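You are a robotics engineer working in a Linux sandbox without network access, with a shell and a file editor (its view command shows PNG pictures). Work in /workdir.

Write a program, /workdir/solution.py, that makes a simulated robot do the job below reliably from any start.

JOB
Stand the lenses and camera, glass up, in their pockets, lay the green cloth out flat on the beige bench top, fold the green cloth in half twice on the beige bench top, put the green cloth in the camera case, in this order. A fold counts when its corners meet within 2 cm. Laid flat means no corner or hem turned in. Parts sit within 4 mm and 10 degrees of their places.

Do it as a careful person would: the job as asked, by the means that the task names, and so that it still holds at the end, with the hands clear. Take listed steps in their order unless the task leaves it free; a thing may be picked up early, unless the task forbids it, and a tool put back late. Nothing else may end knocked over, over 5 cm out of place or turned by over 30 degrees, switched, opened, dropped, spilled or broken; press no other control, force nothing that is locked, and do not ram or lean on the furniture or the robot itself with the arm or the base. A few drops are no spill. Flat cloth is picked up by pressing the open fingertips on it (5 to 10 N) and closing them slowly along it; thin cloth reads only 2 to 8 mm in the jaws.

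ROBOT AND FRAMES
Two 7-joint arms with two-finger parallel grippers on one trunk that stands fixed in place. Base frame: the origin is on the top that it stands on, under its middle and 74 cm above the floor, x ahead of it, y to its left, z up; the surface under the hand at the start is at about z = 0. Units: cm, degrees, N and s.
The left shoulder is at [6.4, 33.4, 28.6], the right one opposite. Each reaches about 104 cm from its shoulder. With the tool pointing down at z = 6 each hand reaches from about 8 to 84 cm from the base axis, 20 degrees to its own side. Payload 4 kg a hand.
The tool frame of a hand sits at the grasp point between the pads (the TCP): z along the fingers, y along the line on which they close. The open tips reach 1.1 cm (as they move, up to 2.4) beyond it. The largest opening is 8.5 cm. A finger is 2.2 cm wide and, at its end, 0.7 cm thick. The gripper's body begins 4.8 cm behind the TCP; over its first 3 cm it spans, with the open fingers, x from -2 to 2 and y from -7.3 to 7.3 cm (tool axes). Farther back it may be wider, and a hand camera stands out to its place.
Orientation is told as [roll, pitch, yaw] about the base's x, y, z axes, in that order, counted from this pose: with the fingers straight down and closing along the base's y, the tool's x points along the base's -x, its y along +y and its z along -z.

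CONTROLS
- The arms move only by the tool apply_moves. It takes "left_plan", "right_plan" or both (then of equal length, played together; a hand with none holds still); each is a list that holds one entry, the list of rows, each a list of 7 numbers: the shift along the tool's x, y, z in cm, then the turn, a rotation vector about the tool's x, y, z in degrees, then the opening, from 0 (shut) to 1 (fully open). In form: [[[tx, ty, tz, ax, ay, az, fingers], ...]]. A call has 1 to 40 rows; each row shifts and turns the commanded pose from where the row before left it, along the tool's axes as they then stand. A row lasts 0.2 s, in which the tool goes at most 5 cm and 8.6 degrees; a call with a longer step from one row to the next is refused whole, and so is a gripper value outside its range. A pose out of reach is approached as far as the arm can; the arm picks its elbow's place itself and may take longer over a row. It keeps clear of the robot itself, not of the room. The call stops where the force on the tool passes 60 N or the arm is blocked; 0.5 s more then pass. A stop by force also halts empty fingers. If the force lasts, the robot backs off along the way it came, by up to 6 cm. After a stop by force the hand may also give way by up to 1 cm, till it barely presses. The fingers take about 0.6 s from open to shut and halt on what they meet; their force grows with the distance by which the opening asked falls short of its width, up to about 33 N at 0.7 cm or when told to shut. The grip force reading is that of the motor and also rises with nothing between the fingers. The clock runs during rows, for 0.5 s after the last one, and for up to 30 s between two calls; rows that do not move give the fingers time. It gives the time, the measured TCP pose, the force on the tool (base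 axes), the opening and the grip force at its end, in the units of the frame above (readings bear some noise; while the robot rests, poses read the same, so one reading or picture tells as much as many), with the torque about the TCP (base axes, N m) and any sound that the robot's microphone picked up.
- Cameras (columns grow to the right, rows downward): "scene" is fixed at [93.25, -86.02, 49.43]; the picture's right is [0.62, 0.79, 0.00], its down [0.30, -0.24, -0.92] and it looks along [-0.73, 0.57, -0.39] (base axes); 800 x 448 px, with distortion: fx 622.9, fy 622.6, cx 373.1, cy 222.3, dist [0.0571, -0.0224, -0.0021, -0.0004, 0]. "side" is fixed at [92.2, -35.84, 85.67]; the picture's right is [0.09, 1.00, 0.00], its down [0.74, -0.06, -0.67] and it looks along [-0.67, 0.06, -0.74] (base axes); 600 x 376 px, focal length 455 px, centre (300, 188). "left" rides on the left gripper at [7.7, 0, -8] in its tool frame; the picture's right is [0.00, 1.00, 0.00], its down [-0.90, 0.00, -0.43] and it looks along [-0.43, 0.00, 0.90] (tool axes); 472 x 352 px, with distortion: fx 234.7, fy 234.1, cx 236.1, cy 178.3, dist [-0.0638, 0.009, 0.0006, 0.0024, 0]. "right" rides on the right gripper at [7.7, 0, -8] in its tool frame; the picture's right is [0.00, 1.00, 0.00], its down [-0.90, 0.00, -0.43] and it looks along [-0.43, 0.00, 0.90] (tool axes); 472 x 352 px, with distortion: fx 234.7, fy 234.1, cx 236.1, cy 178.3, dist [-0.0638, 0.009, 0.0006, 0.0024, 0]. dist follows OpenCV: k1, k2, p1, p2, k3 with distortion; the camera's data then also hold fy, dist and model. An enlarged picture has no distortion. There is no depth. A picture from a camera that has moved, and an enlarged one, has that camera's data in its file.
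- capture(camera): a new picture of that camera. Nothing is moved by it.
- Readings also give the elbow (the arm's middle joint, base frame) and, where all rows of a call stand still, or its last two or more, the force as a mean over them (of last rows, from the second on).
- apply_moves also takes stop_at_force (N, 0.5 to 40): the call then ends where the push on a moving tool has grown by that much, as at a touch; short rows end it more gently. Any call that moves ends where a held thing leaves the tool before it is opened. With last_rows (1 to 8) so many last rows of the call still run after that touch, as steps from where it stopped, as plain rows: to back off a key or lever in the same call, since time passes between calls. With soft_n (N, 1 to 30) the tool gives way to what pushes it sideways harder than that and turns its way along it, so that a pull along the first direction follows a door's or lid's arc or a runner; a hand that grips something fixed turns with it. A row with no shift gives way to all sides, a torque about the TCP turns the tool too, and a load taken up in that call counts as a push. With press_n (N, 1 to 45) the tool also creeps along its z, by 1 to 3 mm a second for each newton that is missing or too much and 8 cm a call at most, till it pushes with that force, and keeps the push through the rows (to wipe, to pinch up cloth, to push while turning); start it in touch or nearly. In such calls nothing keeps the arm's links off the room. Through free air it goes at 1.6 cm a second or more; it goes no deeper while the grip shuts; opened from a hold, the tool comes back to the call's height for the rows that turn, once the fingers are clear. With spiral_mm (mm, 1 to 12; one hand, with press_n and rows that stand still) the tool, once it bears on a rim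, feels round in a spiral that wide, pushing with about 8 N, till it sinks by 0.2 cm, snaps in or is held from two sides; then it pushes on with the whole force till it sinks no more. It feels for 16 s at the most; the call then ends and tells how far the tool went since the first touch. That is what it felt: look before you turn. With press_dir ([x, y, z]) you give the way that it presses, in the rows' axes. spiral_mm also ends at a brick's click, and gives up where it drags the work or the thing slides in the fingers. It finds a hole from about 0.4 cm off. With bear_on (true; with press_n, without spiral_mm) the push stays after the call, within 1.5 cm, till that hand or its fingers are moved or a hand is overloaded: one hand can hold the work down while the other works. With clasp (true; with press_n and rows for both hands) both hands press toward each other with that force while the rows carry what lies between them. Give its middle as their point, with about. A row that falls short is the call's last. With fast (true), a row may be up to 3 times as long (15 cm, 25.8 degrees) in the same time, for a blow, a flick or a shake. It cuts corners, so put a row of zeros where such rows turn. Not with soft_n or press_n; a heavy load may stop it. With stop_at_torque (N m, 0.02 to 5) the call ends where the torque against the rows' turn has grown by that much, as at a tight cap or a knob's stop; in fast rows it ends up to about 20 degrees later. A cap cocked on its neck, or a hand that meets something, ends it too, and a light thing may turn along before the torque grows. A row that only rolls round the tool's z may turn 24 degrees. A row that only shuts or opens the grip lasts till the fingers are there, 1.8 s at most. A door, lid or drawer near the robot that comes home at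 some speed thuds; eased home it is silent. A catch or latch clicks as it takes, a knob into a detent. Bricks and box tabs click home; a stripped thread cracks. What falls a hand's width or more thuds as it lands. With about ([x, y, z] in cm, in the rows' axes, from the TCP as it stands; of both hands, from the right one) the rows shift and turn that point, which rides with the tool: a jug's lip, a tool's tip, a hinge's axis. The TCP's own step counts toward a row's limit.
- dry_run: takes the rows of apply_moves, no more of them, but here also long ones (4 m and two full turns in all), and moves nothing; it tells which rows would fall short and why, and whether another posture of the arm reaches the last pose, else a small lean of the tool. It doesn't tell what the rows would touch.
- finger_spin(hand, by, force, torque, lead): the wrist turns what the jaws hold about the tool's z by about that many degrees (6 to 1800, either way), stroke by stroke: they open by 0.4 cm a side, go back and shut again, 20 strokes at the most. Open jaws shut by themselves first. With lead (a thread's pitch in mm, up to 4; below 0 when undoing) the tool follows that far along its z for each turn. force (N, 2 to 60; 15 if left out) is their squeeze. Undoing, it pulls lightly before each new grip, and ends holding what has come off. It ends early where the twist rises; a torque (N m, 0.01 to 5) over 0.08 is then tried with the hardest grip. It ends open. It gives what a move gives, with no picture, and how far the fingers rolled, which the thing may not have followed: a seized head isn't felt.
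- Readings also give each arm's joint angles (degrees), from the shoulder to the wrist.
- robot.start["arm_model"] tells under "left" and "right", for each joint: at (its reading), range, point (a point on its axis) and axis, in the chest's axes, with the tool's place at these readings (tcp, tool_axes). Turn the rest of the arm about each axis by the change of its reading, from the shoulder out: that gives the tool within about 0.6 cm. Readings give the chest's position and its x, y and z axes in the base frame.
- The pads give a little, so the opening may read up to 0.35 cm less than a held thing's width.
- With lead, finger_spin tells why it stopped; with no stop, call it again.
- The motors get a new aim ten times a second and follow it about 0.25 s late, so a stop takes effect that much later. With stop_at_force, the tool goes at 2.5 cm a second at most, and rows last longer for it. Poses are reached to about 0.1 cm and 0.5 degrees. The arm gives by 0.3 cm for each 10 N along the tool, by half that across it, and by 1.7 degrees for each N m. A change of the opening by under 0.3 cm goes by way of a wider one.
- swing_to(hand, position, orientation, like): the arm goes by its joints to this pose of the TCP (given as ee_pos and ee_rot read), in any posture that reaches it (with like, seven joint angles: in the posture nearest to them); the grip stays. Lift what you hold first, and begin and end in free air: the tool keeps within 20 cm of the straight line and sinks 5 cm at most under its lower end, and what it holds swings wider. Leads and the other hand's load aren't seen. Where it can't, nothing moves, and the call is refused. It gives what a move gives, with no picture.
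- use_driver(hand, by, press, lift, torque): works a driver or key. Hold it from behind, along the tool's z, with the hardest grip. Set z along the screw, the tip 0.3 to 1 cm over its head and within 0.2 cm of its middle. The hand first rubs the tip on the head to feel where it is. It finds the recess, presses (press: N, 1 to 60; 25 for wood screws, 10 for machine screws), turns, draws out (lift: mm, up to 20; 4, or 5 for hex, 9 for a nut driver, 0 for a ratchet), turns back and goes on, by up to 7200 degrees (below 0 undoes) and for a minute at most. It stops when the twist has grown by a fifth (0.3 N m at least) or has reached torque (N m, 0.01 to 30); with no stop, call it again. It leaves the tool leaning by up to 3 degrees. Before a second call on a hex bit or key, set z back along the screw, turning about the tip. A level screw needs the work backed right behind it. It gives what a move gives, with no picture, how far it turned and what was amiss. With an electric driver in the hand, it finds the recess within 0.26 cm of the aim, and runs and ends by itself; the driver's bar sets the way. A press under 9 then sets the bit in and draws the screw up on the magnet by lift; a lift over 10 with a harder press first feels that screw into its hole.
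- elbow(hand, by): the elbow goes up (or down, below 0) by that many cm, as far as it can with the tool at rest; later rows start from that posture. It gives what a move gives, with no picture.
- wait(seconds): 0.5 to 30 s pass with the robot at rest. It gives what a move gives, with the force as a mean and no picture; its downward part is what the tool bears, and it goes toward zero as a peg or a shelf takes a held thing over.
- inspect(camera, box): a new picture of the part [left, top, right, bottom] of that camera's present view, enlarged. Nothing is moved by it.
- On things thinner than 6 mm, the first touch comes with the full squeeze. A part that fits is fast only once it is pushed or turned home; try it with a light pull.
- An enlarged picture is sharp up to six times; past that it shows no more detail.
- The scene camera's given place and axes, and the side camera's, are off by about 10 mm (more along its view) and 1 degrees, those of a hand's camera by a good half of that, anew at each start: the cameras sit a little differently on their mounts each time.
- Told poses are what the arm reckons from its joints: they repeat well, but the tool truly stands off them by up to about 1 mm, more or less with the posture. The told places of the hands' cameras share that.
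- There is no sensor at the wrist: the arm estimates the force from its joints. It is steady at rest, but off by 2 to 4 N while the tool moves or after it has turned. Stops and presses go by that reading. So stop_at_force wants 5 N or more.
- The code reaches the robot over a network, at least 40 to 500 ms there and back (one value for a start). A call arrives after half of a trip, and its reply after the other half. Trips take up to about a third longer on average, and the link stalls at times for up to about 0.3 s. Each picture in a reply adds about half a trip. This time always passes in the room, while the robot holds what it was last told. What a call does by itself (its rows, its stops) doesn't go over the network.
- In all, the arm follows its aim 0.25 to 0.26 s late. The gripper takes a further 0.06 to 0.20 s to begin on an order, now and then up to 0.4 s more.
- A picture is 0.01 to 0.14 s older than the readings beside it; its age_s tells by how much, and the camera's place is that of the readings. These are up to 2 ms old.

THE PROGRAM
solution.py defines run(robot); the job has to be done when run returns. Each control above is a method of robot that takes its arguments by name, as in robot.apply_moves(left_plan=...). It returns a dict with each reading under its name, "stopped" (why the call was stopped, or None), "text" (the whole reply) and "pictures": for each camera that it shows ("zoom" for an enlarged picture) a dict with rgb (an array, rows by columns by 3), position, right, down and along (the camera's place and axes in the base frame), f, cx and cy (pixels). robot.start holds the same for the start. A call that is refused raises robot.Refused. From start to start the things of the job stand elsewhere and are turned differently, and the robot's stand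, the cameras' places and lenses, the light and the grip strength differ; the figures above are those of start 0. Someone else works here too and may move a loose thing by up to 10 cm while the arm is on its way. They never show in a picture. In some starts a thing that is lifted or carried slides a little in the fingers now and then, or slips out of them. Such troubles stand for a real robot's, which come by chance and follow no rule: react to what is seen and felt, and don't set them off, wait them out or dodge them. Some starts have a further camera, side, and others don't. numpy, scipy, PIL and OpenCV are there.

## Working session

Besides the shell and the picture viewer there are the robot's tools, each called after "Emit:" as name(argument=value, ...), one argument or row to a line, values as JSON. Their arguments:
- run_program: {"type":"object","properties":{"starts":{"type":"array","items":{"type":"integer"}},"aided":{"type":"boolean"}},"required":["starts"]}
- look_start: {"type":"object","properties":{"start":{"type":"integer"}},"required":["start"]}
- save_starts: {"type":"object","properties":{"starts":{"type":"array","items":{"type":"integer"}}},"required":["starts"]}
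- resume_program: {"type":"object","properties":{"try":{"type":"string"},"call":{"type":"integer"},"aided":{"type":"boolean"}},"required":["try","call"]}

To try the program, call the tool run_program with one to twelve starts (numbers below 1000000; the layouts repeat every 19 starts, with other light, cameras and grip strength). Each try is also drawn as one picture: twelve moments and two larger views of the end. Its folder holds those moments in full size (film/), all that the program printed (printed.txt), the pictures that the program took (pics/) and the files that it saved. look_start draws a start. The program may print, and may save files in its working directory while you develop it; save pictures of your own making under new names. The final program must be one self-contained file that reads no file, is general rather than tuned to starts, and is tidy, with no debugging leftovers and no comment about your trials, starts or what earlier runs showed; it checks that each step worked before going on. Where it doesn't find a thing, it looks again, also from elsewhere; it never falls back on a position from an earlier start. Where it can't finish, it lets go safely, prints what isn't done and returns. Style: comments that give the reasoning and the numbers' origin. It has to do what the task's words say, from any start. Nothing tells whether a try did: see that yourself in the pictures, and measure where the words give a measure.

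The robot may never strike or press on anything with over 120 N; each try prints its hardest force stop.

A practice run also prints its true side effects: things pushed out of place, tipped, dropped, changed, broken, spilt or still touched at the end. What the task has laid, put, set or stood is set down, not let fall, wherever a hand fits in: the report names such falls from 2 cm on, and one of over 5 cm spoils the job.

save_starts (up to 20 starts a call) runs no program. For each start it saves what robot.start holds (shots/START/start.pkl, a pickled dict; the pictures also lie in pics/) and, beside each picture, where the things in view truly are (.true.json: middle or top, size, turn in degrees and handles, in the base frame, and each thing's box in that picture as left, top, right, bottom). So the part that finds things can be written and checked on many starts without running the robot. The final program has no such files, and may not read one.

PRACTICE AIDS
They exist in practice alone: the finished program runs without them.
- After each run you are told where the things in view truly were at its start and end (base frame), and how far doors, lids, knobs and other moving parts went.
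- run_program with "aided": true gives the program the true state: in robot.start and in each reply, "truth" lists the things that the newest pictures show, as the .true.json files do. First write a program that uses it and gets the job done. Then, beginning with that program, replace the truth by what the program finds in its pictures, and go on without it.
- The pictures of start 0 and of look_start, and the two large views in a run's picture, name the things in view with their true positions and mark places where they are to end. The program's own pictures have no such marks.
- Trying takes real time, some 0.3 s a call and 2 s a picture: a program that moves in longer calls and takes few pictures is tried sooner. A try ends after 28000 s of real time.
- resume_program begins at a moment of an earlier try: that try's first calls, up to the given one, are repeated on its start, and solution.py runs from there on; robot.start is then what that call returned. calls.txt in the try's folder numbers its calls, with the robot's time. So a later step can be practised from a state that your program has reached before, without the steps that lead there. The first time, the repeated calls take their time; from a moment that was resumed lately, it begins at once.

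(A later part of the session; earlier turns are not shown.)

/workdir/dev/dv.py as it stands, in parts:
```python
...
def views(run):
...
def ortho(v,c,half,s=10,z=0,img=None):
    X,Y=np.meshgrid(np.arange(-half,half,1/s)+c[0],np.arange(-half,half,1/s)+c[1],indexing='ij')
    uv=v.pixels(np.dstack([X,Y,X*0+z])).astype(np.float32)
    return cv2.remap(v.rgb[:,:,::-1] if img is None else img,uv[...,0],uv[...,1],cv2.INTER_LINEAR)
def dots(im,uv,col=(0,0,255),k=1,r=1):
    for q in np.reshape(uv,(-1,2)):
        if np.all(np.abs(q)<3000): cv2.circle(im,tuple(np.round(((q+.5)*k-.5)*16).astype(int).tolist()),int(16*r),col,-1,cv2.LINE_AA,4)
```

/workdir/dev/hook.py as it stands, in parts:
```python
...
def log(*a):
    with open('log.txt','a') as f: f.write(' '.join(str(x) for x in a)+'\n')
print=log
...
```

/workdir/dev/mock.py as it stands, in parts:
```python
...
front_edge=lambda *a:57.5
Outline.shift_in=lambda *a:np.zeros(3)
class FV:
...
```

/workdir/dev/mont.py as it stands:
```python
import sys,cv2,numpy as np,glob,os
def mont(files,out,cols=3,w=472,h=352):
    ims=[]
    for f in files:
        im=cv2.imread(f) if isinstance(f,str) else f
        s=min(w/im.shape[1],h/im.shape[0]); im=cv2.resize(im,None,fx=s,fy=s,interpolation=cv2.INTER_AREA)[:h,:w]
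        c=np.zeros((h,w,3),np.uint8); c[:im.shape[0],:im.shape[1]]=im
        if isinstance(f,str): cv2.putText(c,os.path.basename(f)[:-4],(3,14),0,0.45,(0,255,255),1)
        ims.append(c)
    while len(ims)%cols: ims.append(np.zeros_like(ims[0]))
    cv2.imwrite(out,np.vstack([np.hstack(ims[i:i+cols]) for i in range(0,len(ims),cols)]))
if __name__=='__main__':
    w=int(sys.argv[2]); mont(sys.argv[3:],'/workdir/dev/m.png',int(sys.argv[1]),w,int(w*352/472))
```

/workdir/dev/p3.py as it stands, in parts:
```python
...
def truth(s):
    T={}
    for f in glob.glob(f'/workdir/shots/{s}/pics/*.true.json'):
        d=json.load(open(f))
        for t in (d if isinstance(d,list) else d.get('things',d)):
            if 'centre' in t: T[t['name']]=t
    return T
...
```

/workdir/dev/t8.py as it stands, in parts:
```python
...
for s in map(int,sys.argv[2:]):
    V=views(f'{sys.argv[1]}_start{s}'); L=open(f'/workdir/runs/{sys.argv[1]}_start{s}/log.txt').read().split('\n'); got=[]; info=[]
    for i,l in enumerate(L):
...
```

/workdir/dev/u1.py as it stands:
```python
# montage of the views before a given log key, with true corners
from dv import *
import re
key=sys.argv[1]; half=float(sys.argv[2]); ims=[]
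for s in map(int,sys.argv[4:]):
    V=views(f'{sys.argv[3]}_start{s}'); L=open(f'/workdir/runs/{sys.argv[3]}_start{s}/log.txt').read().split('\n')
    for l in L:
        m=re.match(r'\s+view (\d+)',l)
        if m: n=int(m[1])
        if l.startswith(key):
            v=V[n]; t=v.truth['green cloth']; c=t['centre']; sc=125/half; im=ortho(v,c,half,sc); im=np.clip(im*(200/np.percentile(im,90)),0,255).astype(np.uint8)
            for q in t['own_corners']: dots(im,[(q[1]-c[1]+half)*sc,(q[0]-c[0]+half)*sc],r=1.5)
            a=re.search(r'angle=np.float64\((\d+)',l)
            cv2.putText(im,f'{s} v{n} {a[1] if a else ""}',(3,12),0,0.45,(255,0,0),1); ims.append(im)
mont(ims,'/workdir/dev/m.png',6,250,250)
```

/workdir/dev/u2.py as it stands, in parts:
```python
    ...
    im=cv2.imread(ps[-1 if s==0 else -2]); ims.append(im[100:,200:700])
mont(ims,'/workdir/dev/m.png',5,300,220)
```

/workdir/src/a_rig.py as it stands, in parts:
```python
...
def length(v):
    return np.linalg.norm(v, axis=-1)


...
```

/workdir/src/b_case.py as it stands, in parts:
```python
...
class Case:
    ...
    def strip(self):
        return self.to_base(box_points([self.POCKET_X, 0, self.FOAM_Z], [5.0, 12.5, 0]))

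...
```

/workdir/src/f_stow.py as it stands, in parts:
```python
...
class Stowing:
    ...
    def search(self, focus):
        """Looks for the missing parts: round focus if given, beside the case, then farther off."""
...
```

Emit:
run_program(
  starts=[19,20,21,22,23,24,25,26,27,28,29,30],
  aided=true,
)

```text
start 19: the program ran to its end; ended at 830 s after 360 calls; force stops 0; side effects: none; picture: runs/012_start19/film.png
truly, at the start (base frame, cm): silver lens middle [45.5, 8.2, 2.8], turned -157.0 degrees; black lens middle [30.3, 17.3, 2.7], turned -10.0 degrees; gold lens middle [51.9, 5.3, 3.0], turned 37.0 degrees; blue camera middle [50.6, 14.5, 2.0], turned 2.0 degrees; green cloth middle [27.1, -67.5, 1.6], its own corners [[22.1, -74.5, 0.1], [17.9, -68.2, 0.1], [40.0, -69.1, 0.1], [25.5, -75.7, 0.1]], 27% lying open; beige bench top top [16.5, -19.5, 0.0], turned 90.0 degrees; camera case top [39.9, -9.0, 1.3], turned 90.0 degrees; camera kit board middle [36.5, -4.5, 0.5], turned 90.0 degrees; camera case middle [36.5, -9.0, 2.2], turned 90.0 degrees
truly, at the end (base frame, cm): silver lens middle [45.5, 8.2, 2.8], turned -157.0 degrees; black lens middle [30.3, 17.3, 2.7], turned -10.0 degrees; gold lens middle [51.9, 5.3, 3.0], turned 37.0 degrees; blue camera middle [50.6, 14.5, 2.0], turned 2.0 degrees; green cloth middle [33.7, -33.8, 1.8], its own corners [[22.5, -36.0, 2.0], [23.3, -37.3, 0.1], [23.6, -37.7, 0.1], [24.2, -35.2, 1.5]], 14% lying open; beige bench top top [16.5, -19.5, 0.0], turned 90.0 degrees; camera case top [39.9, -9.0, 1.3], turned 90.0 degrees; camera case middle [36.5, -9.0, 2.2], turned 90.0 degrees; camera kit board middle [36.5, -4.5, 0.5], turned 90.0 degrees

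start 20: the program ran to its end; ended at 830 s after 354 calls; force stops 0; side effects: none; picture: runs/012_start20/film.png
truly, at the start (base frame, cm): silver lens middle [51.8, 7.2, 2.8], turned 45.0 degrees; black lens middle [33.1, 8.6, 3.6], turned 64.0 degrees; gold lens middle [43.8, 23.5, 2.1], turned -167.0 degrees; blue camera middle [40.0, 14.5, 2.0], turned 169.0 degrees; green cloth middle [28.1, -77.1, 1.7], its own corners [[29.9, -85.4, 0.1], [19.5, -80.7, 0.2], [36.5, -66.8, 0.1], [33.5, -82.6, 0.1]], 23% lying open; beige bench top top [16.5, -19.5, 0.0], turned 90.0 degrees; camera case top [39.9, -9.0, 1.3], turned 90.0 degrees; camera kit board middle [36.5, -4.5, 0.5], turned 90.0 degrees; camera case middle [36.5, -9.0, 2.2], turned 90.0 degrees
truly, at the end (base frame, cm): silver lens middle [51.8, 7.2, 2.8], turned 45.0 degrees; black lens middle [33.1, 8.6, 3.6], turned 64.0 degrees; gold lens middle [43.8, 23.5, 2.1], turned -167.0 degrees; blue camera middle [40.0, 14.5, 2.0], turned 169.0 degrees; green cloth middle [36.8, -41.8, 0.1], its own corners [[54.5, -59.0, 0.5], [20.5, -57.9, 0.9], [18.7, -24.6, 0.1], [54.1, -24.4, 0.1]], 98% lying open; beige bench top top [16.5, -19.5, 0.0], turned 90.0 degrees; camera case top [39.9, -9.0, 1.3], turned 90.0 degrees; camera case middle [36.5, -9.0, 2.2], turned 90.0 degrees; camera kit board middle [36.5, -4.5, 0.5], turned 90.0 degrees; ring binder middle [-10.5, -85.5, 15.9], turned 90.0 degrees

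start 21: the program ran to its end; ended at 314 s after 119 calls; force stops 0; side effects: none; picture: runs/012_start21/film.png
truly, at the start (base frame, cm): silver lens middle [42.5, 14.3, 1.9], turned -89.0 degrees; black lens middle [38.0, 8.0, 3.6], turned -99.0 degrees; gold lens middle [54.9, 10.7, 2.1], turned 26.0 degrees; blue camera middle [34.6, 19.2, 2.0], turned 90.0 degrees; green cloth middle [24.6, -73.0, 1.5], its own corners [[24.4, -80.4, 0.1], [15.1, -78.6, 0.1], [33.2, -68.0, 0.1], [28.7, -79.7, 0.2]], 25% lying open; beige bench top top [16.5, -19.5, 0.0], turned 90.0 degrees; camera case top [39.9, -9.0, 1.3], turned 90.0 degrees; camera kit board middle [36.5, -4.5, 0.5], turned 90.0 degrees; camera case middle [36.5, -9.0, 2.2], turned 90.0 degrees
truly, at the end (base frame, cm): silver lens middle [42.5, 14.3, 1.9], turned -89.0 degrees; black lens middle [38.0, 8.0, 3.6], turned -99.0 degrees; gold lens middle [54.9, 10.7, 2.1], turned 26.0 degrees; blue camera middle [34.6, 19.2, 2.0], turned 90.0 degrees; green cloth middle [34.4, -32.9, 1.7], its own corners [[40.2, -33.9, 0.1], [24.9, -36.6, 0.8], [24.2, -38.3, 0.3], [42.9, -34.4, 0.1]], 15% lying open; beige bench top top [16.5, -19.5, 0.0], turned 90.0 degrees; camera case top [39.9, -9.0, 1.3], turned 90.0 degrees; camera kit board middle [36.5, -4.5, 0.5], turned 90.0 degrees; camera case middle [36.5, -9.0, 2.2], turned 90.0 degrees

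start 22: the program ran to its end; ended at 614 s after 297 calls; force stops 0; side effects: none; picture: runs/012_start22/film.png
truly, at the start (base frame, cm): silver lens middle [53.9, 49.9, 1.9], turned -162.0 degrees; black lens middle [36.7, 40.5, 3.6], turned -156.0 degrees; gold lens middle [31.6, 35.6, 3.0], turned 71.0 degrees; blue camera middle [42.8, 44.6, 2.4], turned -61.0 degrees; green cloth middle [23.2, -37.6, 2.0], its own corners [[19.7, -47.1, 0.1], [14.1, -37.3, 0.2], [32.0, -37.2, 0.1], [25.2, -44.0, 0.1]], 22% lying open; beige bench top top [16.5, 10.5, 0.0], turned 90.0 degrees; camera case top [39.9, 21.0, 1.3], turned 90.0 degrees; camera kit board middle [36.5, 25.5, 0.5], turned 90.0 degrees; camera case middle [36.5, 21.0, 2.2], turned 90.0 degrees
truly, at the end (base frame, cm): silver lens middle [53.9, 49.9, 1.9], turned -162.0 degrees; black lens middle [36.7, 40.5, 3.6], turned -156.0 degrees; gold lens middle [31.6, 35.6, 3.0], turned 71.0 degrees; blue camera middle [42.8, 44.6, 2.4], turned -61.0 degrees; green cloth middle [45.4, -26.8, 0.6], its own corners [[55.9, -31.4, 0.1], [53.2, -34.3, 0.6], [52.4, -34.8, 0.1], [54.7, -32.4, 0.1]], 26% lying open; beige bench top top [16.5, 10.5, 0.0], turned 90.0 degrees; camera case top [39.9, 21.0, 1.3], turned 90.0 degrees; camera case middle [36.5, 21.0, 2.2], turned 90.0 degrees; camera kit board middle [36.5, 25.5, 0.5], turned 90.0 degrees

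start 23: the program ran to its end; ended at 559 s after 257 calls; force stops 0; side effects: none; picture: runs/012_start23/film.png
truly, at the start (base frame, cm): silver lens middle [51.7, 13.4, 2.4], turned 142.0 degrees; black lens middle [29.2, 6.0, 3.6], turned -3.0 degrees; gold lens middle [33.8, 15.3, 1.1], turned -179.0 degrees; blue camera middle [26.1, 21.8, 2.0], turned -97.0 degrees; green cloth middle [26.1, -71.9, 1.7], its own corners [[26.2, -82.3, 0.1], [17.0, -76.5, 0.1], [33.8, -69.0, 0.1], [29.9, -76.2, 0.2]], 22% lying open; beige bench top top [16.5, -19.5, 0.0], turned 90.0 degrees; camera case top [39.9, -9.0, 1.3], turned 90.0 degrees; camera kit board middle [36.5, -4.5, 0.5], turned 90.0 degrees; camera case middle [36.5, -9.0, 2.2], turned 90.0 degrees
truly, at the end (base frame, cm): silver lens middle [51.7, 13.4, 2.4], turned 142.0 degrees; black lens middle [29.2, 6.0, 3.6], turned -3.0 degrees; gold lens middle [33.8, 15.3, 1.1], turned -179.0 degrees; blue camera middle [26.1, 21.8, 2.0], turned -97.0 degrees; green cloth middle [40.1, -8.7, 1.7], its own corners [[48.2, -17.1, 1.7], [48.5, -17.9, 1.5], [48.1, -17.7, 1.4], [48.2, -14.0, 1.9]], 25% lying open; beige bench top top [16.5, -19.5, 0.0], turned 90.0 degrees; camera case top [39.9, -9.0, 1.3], turned 90.0 degrees; camera case middle [36.5, -9.0, 2.2], turned 90.0 degrees; camera kit board middle [36.5, -4.5, 0.5], turned 90.0 degrees

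start 24: the program ran to its end; ended at 631 s after 274 calls; force stops 0; side effects: none; picture: runs/012_start24/film.png
truly, at the start (base frame, cm): silver lens middle [45.8, 10.8, 2.8], turned 53.0 degrees; black lens middle [27.7, 6.5, 3.6], turned -69.0 degrees; gold lens middle [54.3, 6.0, 2.1], turned 79.0 degrees; blue camera middle [29.8, 21.2, 2.0], turned 48.0 degrees; green cloth middle [21.8, -78.6, 2.0], its own corners [[21.3, -86.5, 0.1], [12.6, -82.6, 1.3], [27.6, -73.3, 0.3], [23.7, -85.7, 0.1]], 19% lying open; beige bench top top [16.5, -19.5, 0.0], turned 90.0 degrees; camera case top [39.9, -9.0, 1.3], turned 90.0 degrees; camera kit board middle [36.5, -4.5, 0.5], turned 90.0 degrees; camera case middle [36.5, -9.0, 2.2], turned 90.0 degrees
truly, at the end (base frame, cm): silver lens middle [45.8, 10.8, 2.8], turned 53.0 degrees; black lens middle [27.7, 6.5, 3.6], turned -69.0 degrees; gold lens middle [54.3, 6.0, 2.1], turned 79.0 degrees; blue camera middle [29.8, 21.2, 2.0], turned 48.0 degrees; green cloth middle [35.8, -38.5, 0.2], its own corners [[21.7, -26.1, 3.5], [50.8, -25.5, 0.1], [55.0, -54.2, 0.1], [23.1, -54.7, 2.6]], 80% lying open; beige bench top top [16.5, -19.5, 0.0], turned 90.0 degrees; camera case top [39.9, -9.0, 1.3], turned 90.0 degrees; camera case middle [36.5, -9.0, 2.2], turned 90.0 degrees; camera kit board middle [36.5, -4.5, 0.5], turned 90.0 degrees; ring binder middle [-10.5, -85.5, 15.9], turned 90.0 degrees

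start 25: the program ran to its end; ended at 645 s after 291 calls; force stops 0; side effects: none; picture: runs/012_start25/film.png
truly, at the start (base frame, cm): silver lens middle [44.6, 14.4, 1.9], turned 19.0 degrees; black lens middle [51.6, 14.8, 1.4], turned -175.0 degrees; gold lens middle [33.3, 14.7, 1.1], turned -179.0 degrees; blue camera middle [55.5, 5.9, 2.0], turned 180.0 degrees; green cloth middle [28.1, -74.6, 1.9], its own corners [[26.9, -81.3, 0.1], [18.8, -74.3, 0.1], [39.7, -71.5, 0.1], [30.5, -81.5, 0.2]], 22% lying open; beige bench top top [16.5, -19.5, 0.0], turned 90.0 degrees; camera case top [39.9, -9.0, 1.3], turned 90.0 degrees; camera kit board middle [36.5, -4.5, 0.5], turned 90.0 degrees; camera case middle [36.5, -9.0, 2.2], turned 90.0 degrees
truly, at the end (base frame, cm): silver lens middle [44.6, 14.4, 1.9], turned 19.0 degrees; black lens middle [51.6, 14.8, 1.4], turned -175.0 degrees; gold lens middle [33.3, 14.7, 1.1], turned -179.0 degrees; blue camera middle [55.5, 5.9, 2.0], turned 180.0 degrees; green cloth middle [36.2, -36.4, 0.3], its own corners [[54.3, -52.3, 0.1], [20.1, -52.3, 0.9], [18.2, -20.4, 0.7], [53.0, -21.5, 1.4]], 91% lying open; beige bench top top [16.5, -19.5, 0.0], turned 90.0 degrees; camera case top [39.9, -9.1, 1.3], turned 90.0 degrees; camera kit board middle [36.5, -4.5, 0.5], turned 90.0 degrees

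start 26: the program ran to its end; ended at 787 s after 328 calls; force stops 0; side effects: none; picture: runs/012_start26/film.png
truly, at the start (base frame, cm): silver lens middle [48.7, 40.1, 2.8], turned -154.0 degrees; black lens middle [21.4, 36.6, 3.6], turned -179.0 degrees; gold lens middle [40.2, 41.5, 3.0], turned -92.0 degrees; blue camera middle [35.6, 39.5, 2.9], turned -159.0 degrees; green cloth middle [28.6, -42.7, 1.8], its own corners [[27.4, -50.4, 0.1], [19.2, -44.1, 0.3], [39.7, -37.8, 0.1], [30.5, -50.1, 0.2]], 26% lying open; beige bench top top [16.5, 10.5, 0.0], turned 90.0 degrees; camera case top [39.9, 21.0, 1.3], turned 90.0 degrees; camera kit board middle [36.5, 25.5, 0.5], turned 90.0 degrees; camera case middle [36.5, 21.0, 2.2], turned 90.0 degrees
truly, at the end (base frame, cm): silver lens middle [48.7, 40.1, 2.8], turned -154.0 degrees; black lens middle [21.4, 36.6, 3.6], turned -179.0 degrees; gold lens middle [40.2, 41.5, 3.0], turned -92.0 degrees; blue camera middle [35.6, 39.5, 2.9], turned -159.0 degrees; green cloth middle [41.1, -27.4, 1.3], its own corners [[33.5, -17.5, 0.1], [32.2, -25.6, 3.4], [45.4, -20.4, 2.3], [52.1, -37.9, 0.1]], 30% lying open; beige bench top top [16.5, 10.5, 0.0], turned 90.0 degrees; camera case top [39.9, 21.0, 1.3], turned 90.0 degrees

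start 27: the program ran to its end; ended at 694 s after 312 calls; force stops 0; side effects: none; picture: runs/012_start27/film.png
truly, at the start (base frame, cm): silver lens middle [35.2, 43.5, 2.4], turned -64.0 degrees; black lens middle [25.1, 37.3, 3.6], turned 90.0 degrees; gold lens middle [32.8, 35.4, 3.0], turned 102.0 degrees; blue camera middle [42.6, 45.4, 1.5], turned -87.0 degrees; green cloth middle [22.5, -44.7, 1.7], its own corners [[17.2, -51.1, 0.1], [12.2, -42.0, 0.1], [34.4, -44.4, 0.1], [21.1, -51.2, 2.8]], 24% lying open; beige bench top top [16.5, 10.5, 0.0], turned 90.0 degrees; camera case top [39.9, 21.0, 1.3], turned 90.0 degrees; camera case middle [36.5, 21.0, 2.2], turned 90.0 degrees; camera kit board middle [36.5, 25.5, 0.5], turned 90.0 degrees
truly, at the end (base frame, cm): silver lens middle [35.2, 43.5, 2.4], turned -64.0 degrees; black lens middle [25.1, 37.3, 3.6], turned 90.0 degrees; gold lens middle [32.8, 35.4, 3.0], turned 102.0 degrees; blue camera middle [42.6, 45.4, 1.5], turned -87.0 degrees; green cloth middle [38.6, -36.0, 0.2], its own corners [[20.7, -19.4, 0.1], [20.8, -49.6, 0.5], [54.6, -43.3, 0.1], [56.1, -20.0, 0.1]], 83% lying open; beige bench top top [16.5, 10.5, 0.0], turned 90.0 degrees; camera case top [39.9, 21.0, 1.3], turned 90.0 degrees; ring binder middle [-10.5, -55.5, 15.9], turned 90.0 degrees; camera case middle [36.5, 21.0, 2.2], turned 90.0 degrees

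start 28: the program ran to its end; ended at 347 s after 165 calls; force stops 0; side effects: none; picture: runs/012_start28/film.png
truly, at the start (base frame, cm): silver lens middle [40.1, 47.8, 1.9], turned 0.0 degrees; black lens middle [35.3, 44.7, 1.4], turned 0.0 degrees; gold lens middle [36.4, 54.1, 2.1], turned 20.0 degrees; blue camera middle [55.5, 36.3, 2.4], turned -109.0 degrees; green cloth middle [24.8, -38.3, 1.6], its own corners [[21.4, -46.1, 0.1], [14.0, -38.5, 1.0], [39.0, -30.8, 0.1], [25.1, -45.9, 0.3]], 28% lying open; beige bench top top [16.5, 10.5, 0.0], turned 90.0 degrees; camera case top [39.9, 21.0, 1.3], turned 90.0 degrees; camera kit board middle [36.5, 25.5, 0.5], turned 90.0 degrees; camera case middle [36.5, 21.0, 2.2], turned 90.0 degrees
truly, at the end (base frame, cm): silver lens middle [40.1, 47.8, 1.9], turned 0.0 degrees; black lens middle [35.3, 44.7, 1.4], turned 0.0 degrees; gold lens middle [36.4, 54.1, 2.1], turned 20.0 degrees; blue camera middle [55.5, 36.3, 2.4], turned -109.0 degrees; green cloth middle [44.6, -26.9, 0.4], its own corners [[51.0, -35.8, 0.2], [51.7, -35.3, 0.1], [55.0, -34.6, 0.1], [54.2, -34.0, 0.2]], 27% lying open; beige bench top top [16.5, 10.5, 0.0], turned 90.0 degrees; camera case top [39.9, 21.0, 1.3], turned 90.0 degrees; camera case middle [36.5, 21.0, 2.2], turned 90.0 degrees; camera kit board middle [36.5, 25.5, 0.5], turned 90.0 degrees

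start 29: the program ran to its end; ended at 620 s after 231 calls; force stops 0; side effects: none; picture: runs/012_start29/film.png
truly, at the start (base frame, cm): silver lens middle [47.6, 13.6, 2.4], turned -94.0 degrees; black lens middle [38.4, 7.1, 3.6], turned 174.0 degrees; gold lens middle [52.4, 10.8, 3.0], turned -122.0 degrees; blue camera middle [33.6, 14.6, 2.4], turned -169.0 degrees; green cloth middle [24.9, -75.2, 1.8], its own corners [[23.6, -84.9, 0.1], [15.5, -78.7, 0.1], [34.7, -73.0, 0.1], [26.4, -82.2, 0.2]], 24% lying open; beige bench top top [16.5, -19.5, 0.0], turned 90.0 degrees; camera case top [39.9, -9.0, 1.3], turned 90.0 degrees; camera kit board middle [36.5, -4.5, 0.5], turned 90.0 degrees; camera case middle [36.5, -9.0, 2.2], turned 90.0 degrees
truly, at the end (base frame, cm): silver lens middle [47.6, 13.6, 2.4], turned -94.0 degrees; black lens middle [38.4, 7.1, 3.6], turned 174.0 degrees; gold lens middle [52.4, 10.8, 3.0], turned -122.0 degrees; blue camera middle [33.6, 14.6, 2.4], turned -169.0 degrees; green cloth middle [35.9, -32.1, 2.1], its own corners [[36.3, -35.6, 0.3], [41.8, -34.1, 0.9], [37.7, -37.8, 0.1], [36.2, -37.3, 0.1]], 13% lying open; beige bench top top [16.5, -19.5, 0.0], turned 90.0 degrees; camera case top [39.9, -9.0, 1.3], turned 90.0 degrees; camera kit board middle [36.5, -4.5, 0.5], turned 90.0 degrees; camera case middle [36.5, -9.0, 2.2], turned 90.0 degrees

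start 30: the program ran to its end; ended at 725 s after 266 calls; force stops 0; side effects: none; picture: runs/012_start30/film.png
truly, at the start (base frame, cm): silver lens middle [39.0, 8.5, 2.8], turned 85.0 degrees; black lens middle [25.1, 7.3, 3.6], turned 90.0 degrees; gold lens middle [48.8, 11.4, 3.0], turned -37.0 degrees; blue camera middle [28.1, 22.4, 2.0], turned -46.0 degrees; green cloth middle [27.0, -72.6, 2.0], its own corners [[26.6, -82.1, 0.1], [17.3, -76.5, 0.1], [34.3, -68.1, 0.1], [28.7, -77.9, 1.4]], 24% lying open; beige bench top top [16.5, -19.5, 0.0], turned 90.0 degrees; camera case top [39.9, -9.0, 1.3], turned 90.0 degrees; camera case middle [36.5, -9.0, 2.2], turned 90.0 degrees; camera kit board middle [36.5, -4.5, 0.5], turned 90.0 degrees
truly, at the end (base frame, cm): silver lens middle [39.0, 8.5, 2.8], turned 85.0 degrees; black lens middle [25.1, 7.3, 3.6], turned 90.0 degrees; gold lens middle [48.8, 11.4, 3.0], turned -37.0 degrees; blue camera middle [28.1, 22.4, 2.0], turned -46.0 degrees; green cloth middle [44.5, -34.3, 0.7], its own corners [[51.5, -43.2, 0.1], [52.4, -42.4, 0.6], [55.4, -41.1, 0.1], [53.3, -39.2, 0.1]], 26% lying open; beige bench top top [16.5, -19.5, 0.0], turned 90.0 degrees; camera case top [39.9, -9.0, 1.3], turned 90.0 degrees; camera case middle [36.5, -9.0, 2.2], turned 90.0 degrees; camera kit board middle [36.5, -4.5, 0.5], turned 90.0 degrees
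```

```bash
cd /workdir; cat > dev/sum.py <<'E'
import sys,re,glob
for d in sorted(glob.glob(f'/workdir/runs/{sys.argv[1]}_start*'),key=lambda d:int(d.split('start')[1])):
    s=d.split('start')[1]
    if len(sys.argv)>2 and s not in sys.argv[2:]: continue
    out=[]; op=''
    for l in open(d+'/log.txt'):
        if l.startswith('VARIANT'): out.append(l[8:].strip()+' ::')
        if l.startswith('CLOTH'): op=l.split(']]')[1].split()[1]
        if l.startswith('Looking'): out.append('!'+l[15:48].strip())
        if l.startswith(('tail','apex')): out.append(l[0]+re.search(r'angle=np.float64\((\d+)',l)[1])
        if l.startswith('stretched'): out.append('s%.0f'%float(l.split()[1]))
        if l.startswith('regrip'): out.append('^')
        if l.startswith('pinch'): w=l.split(); out.append(w[1][0].upper()+('' if float(w[3])>14 else '(%d)'%float(w[3])) if float(w[2])>0.04 else w[1][0])
        if l.startswith('SURVEY'): w=l.split(); out.append(f'[{w[1][:4]}>{w[3]} {op}]')
        if l.startswith(('EXC','END')): out.append(l[:12].strip())
    print(s,' '.join(out))
E
python3 dev/sum.py 012
```

```text
19 1.6 a 6.5 2.2 2 :: [heap>0 0.27] R t97 l l l ^ l !the left hand gets no hold of the [put_>0 0.3] R t78 t56 t61 l L !the cloth has slipped out. [put_>0 0.27] R t102 L s34 a110 !the lowest point wasn't the next [put_>0 0.37] R t98 L s39 a111 !the lowest point wasn't the next [put_>0 0.57] R t107 L s39 a114 !the lowest point wasn't the next [put_>0 0.29] r R t123 t95 t99 L a105 r ^ ^ r r r !the right hand gets no hold of th [put_>0 0.42] ^ R t114 t115 L s39 a112 r R s33 [shak>1 0.99] L R [halv>2 0.51] L(3) R END 2
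20 1.9 b 7 0 2 :: [heap>0 0.23] R t102 t86 t88 l l ^ ^ l l !the left hand gets no hold of the [put_>0 0.28] R t121 t95 l L a108 R !stopped in row 14 (left hand): th [put_>0 0.33] R t120 L s39 a122 R !stopped in row 10 (right hand): t [put_>0 0.35] R t100 l L s39 !stopped in row 20 (left hand): th [put_>0 0.39] R t81 t79 l l l l !the left hand gets no hold of the [put_>0 0.23] R t131 t96 t73 !the cloth's tail isn't to be seen [put_>0 0.28] R t72 t86 L a107 R s32 [shak>0 0.84] L ^ r R s30 [lay_>0 0.96] L R s31 END 0
21 2.2 a 6.5 4.2 1 :: [heap>0 0.25] R t51 t57 L s39 a110 R s31 [shak>1 0.97] L R [halv>2 0.5] L R [quar>0 0.15]
22 1.6 b 6 0 2 :: [heap>0 0.22] R t97 l ^ l l l !the left hand gets no hold of the [put_>0 0.25] R t92 t94 l L s39 a110 !the lowest point wasn't the next [put_>0 0.26] ^ R t112 t104 l l l l !the left hand gets no hold of the [put_>0 0.26] R t74 t134 t130 L a112 R s32 [shak>0 0.9] L r R !stopped in row 9 (left hand): the [put_>0 0.53] R t103 L s39 a118 R s33 [shak>1 1.0] L R [halv>2 0.51] R(7) [quar>0 0.26]
23 1.9 a 6.5 2.2 1 :: [heap>0 0.22] R t96 l l L s39 a107 R !stopped in row 12 (left hand): th [put_>0 0.38] R t96 t95 L s39 !stopped in row 21 (left hand): th [put_>0 0.36] R t90 t89 L s39 a101 !the lowest point wasn't the next [put_>0 0.34] r R t95 t91 t88 l L a110 R s32 [shak>1 0.98] L R [halv>2 0.51] L R [quar>3 0.25] R [pack>4 0.25] END 4
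24 2.2 b 7 0 1 :: [heap>0 0.19] R t97 l ^ l l L s39 a100 R s30 [shak>0 0.84] R t108 L s39 a102 R s26 [shak>0 0.81] R t105 L s39 a97 R s29 [shak>0 0.8] !the cloth can't be reached there. [put_>0 0.8] !the cloth can't be reached there. [put_>0 0.8] R t102 t100 ^ L s39 a113 R s31 [shak>0 0.84] !the cloth can't be reached there. [put_>0 0.84] !the cloth can't be reached there. [put_>0 0.84] R t77 L s39 a111 R s28 END 0
25 1.6 a 6.5 4.2 2 :: [heap>0 0.22] R t86 t81 l l l l !the left hand gets no hold of the [put_>0 0.27] R t108 t95 t95 l l l l !the left hand gets no hold of the [put_>0 0.25] R t109 t101 l l l L a106 R s31 [shak>1 0.99] L R [halv>2 0.5] !the left hand fell short of its a [put_>2 0.5] !the left hand fell short of its a [put_>2 0.5] R t101 l L s30 a99 r R s26 [shak>0 0.91] l l l l !the left hand gets no hold of the [put_>0 0.91] !the cloth can't be reached there. END 0
26 1.9 b 6 0 1 :: [heap>0 0.26] R t94 L s39 a110 R s32 [shak>0 0.95] L r r R s32 [lay_>0 0.91] L R s32 [lay_>0 0.88] R t97 l l l L s39 a115 R s32 [shak>0 0.92] L R !stopped in row 14 (right hand): t [put_>0 0.5] ^ R t103 L s39 a112 R s32 [shak>0 0.84] L R s30 [lay_>0 0.97] l l L R s31 [lay_>0 0.81] R t122 L s39 a102 R !stopped in row 17 (right hand): t END 0
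27 2.2 a 6.5 2.2 2 :: [heap>0 0.24] R t63 t74 ^ L s39 a109 R s32 [shak>0 0.92] L ^ r ^ r ^ R s30 [lay_>0 0.9] ^ ^ l ^ L R s27 [lay_>0 0.82] R(5) t122 ^ L s39 a115 R s32 [shak>0 0.88] ^ L ^ R s31 [lay_>0 0.91] L R s30 [lay_>0 0.86] ^ R t100 L s39 a112 ^ R s33 [shak>0 0.93] L ^ R s30 [lay_>0 0.92] ^ L R s30 END 0
28 1.6 b 7 0 2 :: [heap>0 0.28] R t105 t94 l l l l !the left hand gets no hold of the [put_>0 0.28] R t95 t96 l l l ^ L s39 a105 ^ R s32 [shak>1 0.98] L R [halv>2 0.51] ^ R [quar>0 0.27]
29 1.9 a 6.5 4.2 1 :: [heap>0 0.24] R t71 t78 ^ l l ^ l ^ L s39 a104 ^ R s29 [shak>0 0.92] !the cloth can't be reached there. [put_>0 0.92] !the cloth can't be reached there. [put_>0 0.92] R t89 ^ ^ l ^ ^ l l ^ l !the left hand gets no hold of the [put_>0 0.24] R t96 t97 ^ L s39 a103 R s32 [shak>1 0.98] L R [halv>2 0.51] L R(6) [quar>0 0.13]
30 2.2 b 6 0 1 :: [heap>0 0.24] R t59 t68 L s39 a109 R s32 [shak>0 0.9] !the cloth can't be reached there. [put_>0 0.9] !the cloth can't be reached there. [put_>0 0.9] ^ R t111 L s39 a95 !the cloth isn't where it was. [put_>0 0.37] R t70 t111 t108 ^ L a102 ^ R s32 [shak>0 0.45] R t94 L s39 a109 R s31 [shak>0 0.92] L R s33 [lay_>1 1.0] L R [halv>2 0.5] R END 2
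```

```bash
cd /workdir && export OMP_NUM_THREADS=1
cat > dev/u3.py <<'E'
# close looks before the left tail pinch
from dv import *
import re
ims=[]
for s in map(int,sys.argv[2:]):
    V=views(f'{sys.argv[1]}_start{s}'); L=open(f'/workdir/runs/{sys.argv[1]}_start{s}/log.txt').read().split('\n')
    for i,l in enumerate(L):
        if l.startswith('tail') and L[i+1].startswith('take'):
            tip=np.array(re.findall(r'[-\d.]+',l.split(']')[0].split('[')[1]),float); sp=np.array(re.findall(r'[-\d.]+',L[i+1].split(']')[0].split('[')[1]),float)
            res='';n=None
            for m in L[i+2:]:
                if 'view' in m and n is None: n=int(m.split()[1])
                if m.startswith('shift_in'): sh=m.split(']')[0][9:]
                if m.startswith('pinch'): res+='L' if float(m.split()[2])>.04 else 'l'
                if m.startswith(('Look','CLOTH')): break
            v=V[n]; t=v.truth['green cloth']; q=min(t['own_corners'],key=lambda q:length(q-tip))
            im=ortho(v,tip,8,15); im=np.clip(im*(200/np.percentile(im,90)),0,255).astype(np.uint8)
            for p,c in ((q,(0,0,255)),(tip,(255,0,0)),(sp,(0,255,255))): dots(im,[(p[1]-tip[1]+8)*15,(p[0]-tip[0]+8)*15],c,r=2)
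            cv2.putText(im,f'{s} {res} z{q[2]} {tip[:2].round()}',(3,12),0,0.45,(255,0,0),1); cv2.putText(im,sh,(3,232),0,0.45,(255,0,0),1); ims.append(im)
mont(ims[:24],'/workdir/dev/m.png',6,240,240)
E
python3 dev/u3.py 012 19 20 22 24 25
```

```text
(no output)
```

View /workdir/dev/m.png

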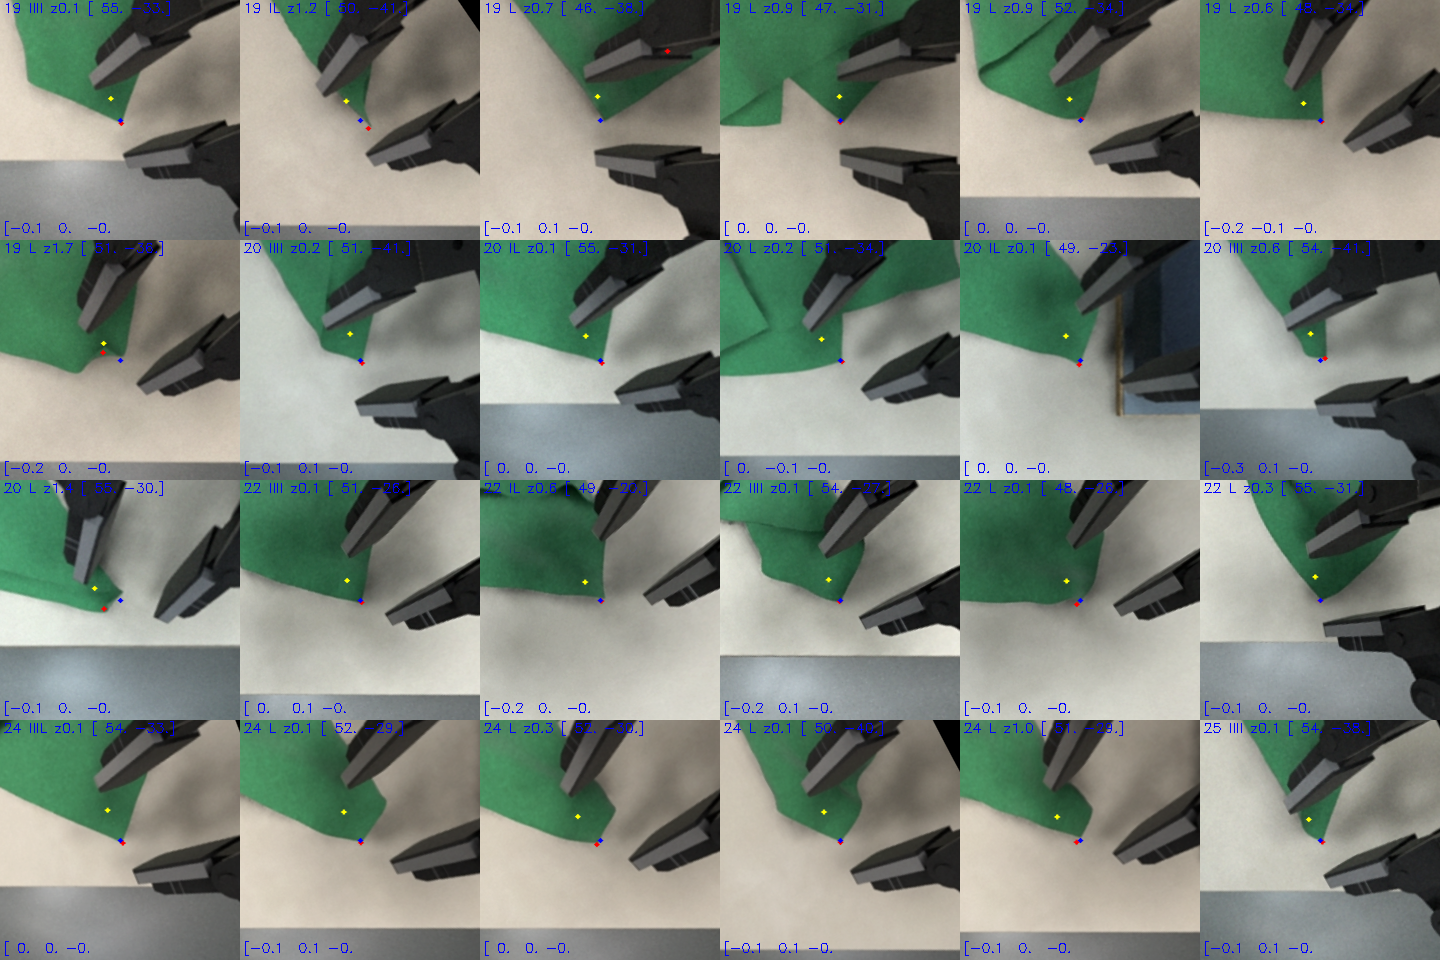

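```bash
cd /workdir && f() { sed -E 's/ el\[[^]]*\]//g; s/array|np.float64//g; s/([0-9]\.[0-9]{2})[0-9]+/\1/g; s/ +/ /g; s/stops so far.*//' | cut -c1-${1:-150}; }; for s in 19 22; do sed -n "/^take {'left'/,/^Look/p" runs/012_start$s/log.txt | head -18 | f 200; done; grep -A2 -B1 regrip runs/012_start27/log.txt | head -14 | f; grep -h -B1 "can't be reached" runs/012_start{24,30}/log.txt | grep take | f 420 | sed -n '1p;5p'
```

```text
take {'left': Pinch(spot=([ 53.35, -34.1 , 0. ]), way=(203.49), opening=3.0, at_edge=True, goal=None)} 16.02 [(([-22.77, -7.84, 0. ]), 113.91)]
 #45 110s/270 apply l [ 54.78 -33.19 7.64] F[ 2. 3. -1.] w2.94 g0 
 view 18 left #46
shift_in [-0.1 0. -0. ] 0.78 160.92
 #47 112s/279 apply l [ 54.57 -33.25 3.37] F[ 1. 1. -1.] w3.01 g0 
 #48 114s/290 apply l [ 54.61 -33.26 2.65] F[0. 4. 7.] w3.01 g1 
 #49 116s/302 apply l [ 53.43 -33.96 2.65] F[2. 3. 6.] w0.00 g24 
 #50 117s/307 apply l [ 53.21 -33.86 3.19] F[ 2. 2. -1.] w0.00 g21 
pinch left 0.0 21.0 [ 53.53 -34.8 1. ]
 #51 118s/317 apply l [ 54.22 -33.27 3.19] F[ 1. 2. -2.] w3.01 g0 
 #52 121s/331 apply l [ 54.29 -33.29 2.62] F[-0. 3. 6.] w3.01 g0 
 #53 122s/344 apply l [ 53.1 -33.91 2.72] F[3. 3. 7.] w0.00 g16 
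 #54 123s/349 apply l [ 52.81 -33.86 3.26] F[ 1. 2. -1.] w0.00 g16 
pinch left 0.0 16.2 [ 53.13 -34.78 1.06]
 #55 125s/359 apply l [ 54.06 -33.41 3.29] F[ 0. 2. -0.] w3.01 g0 
 #56 127s/368 apply l [ 54.18 -33.48 2.63] F[-1. 6. 8.] w3.04 g0 
 #57 129s/379 apply l [ 53.06 -34.11 2.71] F[3. 4. 6.] w0.00 g16 
 #58 130s/383 apply l [ 52.72 -33.98 3.05] F[ 1. 1. -1.] w0.00 g17 
take {'left': Pinch(spot=([ 49.94, -26.97, 0. ]), way=(213.43), opening=3.0, at_edge=True, goal=None)} 3.36 [(([-7.77, -2.75, 0. ]), 123.57)]
 #45 98s/263 apply l [ 51.52 -26.41 7.48] F[4. 0. 2.] w2.97 g0 
 view 18 left #46
shift_in [ 0. 0.1 -0. ] 1.01 191.58
 #47 100s/270 apply l [ 51.41 -26.29 3.25] F[3. 1. 2.] w2.97 g0 
 #48 102s/278 apply l [ 51.53 -26.27 2.52] F[ 2. 4. 10.] w3.04 g1 
 #49 103s/288 apply l [ 50.5 -27.27 2.56] F[5. 2. 9.] w0.00 g26 
 #50 104s/294 apply l [ 50.11 -27.12 3. ] F[4. 0. 1.] w0.00 g22 
pinch left 0.0 22.0 [ 50.23 -27.45 0.62]
 #51 105s/302 apply l [ 51.25 -26.47 3.28] F[4. 1. 1.] w3.00 g0 
 #52 107s/312 apply l [ 51.31 -26.51 2.53] F[2. 3. 9.] w3.00 g0 
 #53 109s/326 apply l [ 50.18 -27.37 2.62] F[6. 1. 8.] w0.00 g13 
regrip 0.0 13.2
 #54 111s/340 apply l [ 50.14 -27.35 2.65] F[ 4. -0. 2.] w0.00 g22 
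 #55 112s/345 apply l [ 50.01 -27.28 3.3 ] F[ 4. -0. 1.] w0.00 g23 
pinch left 0.0 22.7 [ 50.12 -27.6 0.92]
 #56 114s/357 apply l [ 50.95 -26.61 3.1 ] F[3. 0. 2.] w3.00 g0 
 #57 116s/368 apply l [ 50.99 -26.67 2.55] F[ 1. 4. 10.] w3.04 g0 
 #54 114s/310 apply l [ 50.55 -32.99 2.69] F[ 5. 2. 10.] w0.24 g5 
regrip 0.24 4.6
 #55 116s/323 apply l [ 50.52 -33. 2.73] F[2. 2. 3.] w0.17 g36 
 #56 117s/329 apply l [ 50.18 -32.87 3.13] F[4. 0. 1.] w0.17 g36 
--
 #90 195s/688 apply r [ 54.94 -49.04 2.55] F[ 5. -2. 8.] w0.03 g0 
regrip 0.03 0.1
 #91 197s/695 apply r [ 54.96 -49.06 2.54] F[ 3. -1. 1.] w0.00 g29 
 #92 198s/698 apply r [ 54.64 -48.88 3.25] F[ 3. -0. -3.] w0.00 g28 
--
 #95 203s/721 apply r [ 54.73 -48.83 2.54] F[ 2. -3. 8.] w0.00 g0 
regrip 0.0 0.0
 #96 206s/730 apply r [ 54.73 -48.84 2.57] F[ 1. -1. 2.] w0.07 g31 
 #97 207s/736 apply r [ 54.46 -48.71 3.33] F[ 0. 0. -0.] w0.00 g22 stopped in row 1 (right hand): the held thing left the tool; the commanded pose is 
take {'left': Pinch(spot=([ 48.56, -24.79, 0. ]), way=(-126.46), opening=3.6, at_edge=True, goal=(([ 22.6 , -26.49, 1.8 ]), 180)), 'right': Pinch(spot=([ 52.8 , -53.09, 0. ]), way=(139.21), opening=3.6, at_edge=True, goal=(([ 22.6 , -57.59, 1.8 ]), 180))} 203.58 [(([-1.61, 1.19, 0. ]), 143.53), (([ 1.31, 1.51, -0. ]), 49.21)]
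take {'left': Pinch(spot=([ 50.37, -24.58, 0. ]), way=(226.01), opening=3.6, at_edge=True, goal=(([ 22.4, -26.5, 1.8]), 180)), 'right': Pinch(spot=([ 51.77, -56.57, 0. ]), way=(132.87), opening=3.6, at_edge=True, goal=(([ 22.4, -57.6, 1.8]), 180))} 203.89 [(([-4.22, -1.49, 0. ]), 136.08), (([ 1.47, 1.36, -0. ]), 42.87)]
```

```bash
cd /workdir && export OMP_NUM_THREADS=1; cat > dev/u4.py <<'E'
# all pinches: hand, kind, bite, tilt, press force, first-attempt result
import sys,re,glob,numpy as np,collections
from numpy import array
Pinch=collections.namedtuple("Pinch","spot way opening at_edge goal",defaults=[None])
R=collections.defaultdict(list)
for run in sys.argv[1:]:
  for d in glob.glob(f'/workdir/runs/{run}_start*'):
    L=open(d+'/log.txt').read().split('\n')
    for i,l in enumerate(L):
        if not l.startswith('take'): continue
        P=eval(l[5:l.index('} ')+1]); leans=eval(l[l.rindex(' [(')+1:])
        for (h,p),ln in zip(P.items(),leans):
            for j in range(i+1,min(i+45,len(L))):
                if L[j].startswith(('Look','CLOTH')): break
                if L[j].startswith('pinch '+h):
                    t=np.linalg.norm(ln[0])
                    R[(p.at_edge,round(p.opening-1.4*p.at_edge,1),int(t//12)*12)].append(float(L[j].split()[2])>.04); break
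for k in sorted(R): print(k,sum(R[k]),'/',len(R[k]),end=' | ')
E
python3 dev/u4.py 011 012; python3 dev/u1.py "SURVEY shake" 22 012 20 22 24 25 26 27 29 30; cp dev/m.png dev/m2.png
```

```text
(False, 3.0, 0) 4 / 4 | (False, 3.5, 0) 16 / 16 | (False, 4.0, 0) 6 / 6 | (False, 4.0, 12) 2 / 2 | (False, 6.0, 0) 3 / 3 | (False, 6.0, 24) 1 / 1 | (False, 6.5, 0) 2 / 2 | (False, 6.5, 12) 5 / 5 | (False, 6.5, 24) 1 / 1 | (False, 7.0, 0) 2 / 2 | (True, 1.6, 0) 9 / 20 | (True, 1.6, 12) 6 / 11 | (True, 1.6, 24) 1 / 5 | (True, 1.9, 0) 23 / 29 | (True, 1.9, 12) 6 / 9 | (True, 1.9, 24) 1 / 4 | (True, 2.0, 0) 3 / 3 | (True, 2.0, 12) 3 / 4 | (True, 2.0, 24) 2 / 3 | (True, 2.2, 0) 27 / 29 | (True, 2.2, 12) 5 / 5 | (True, 2.2, 24) 4 / 5 | (True, 2.5, 0) 6 / 6 | (True, 2.5, 24) 1 / 1 | (True, 2.8, 0) 1 / 1 | (True, 3.0, 0) 65 / 67 | (True, 3.0, 12) 2 / 2 | (True, 3.0, 24) 3 / 4 | 
```

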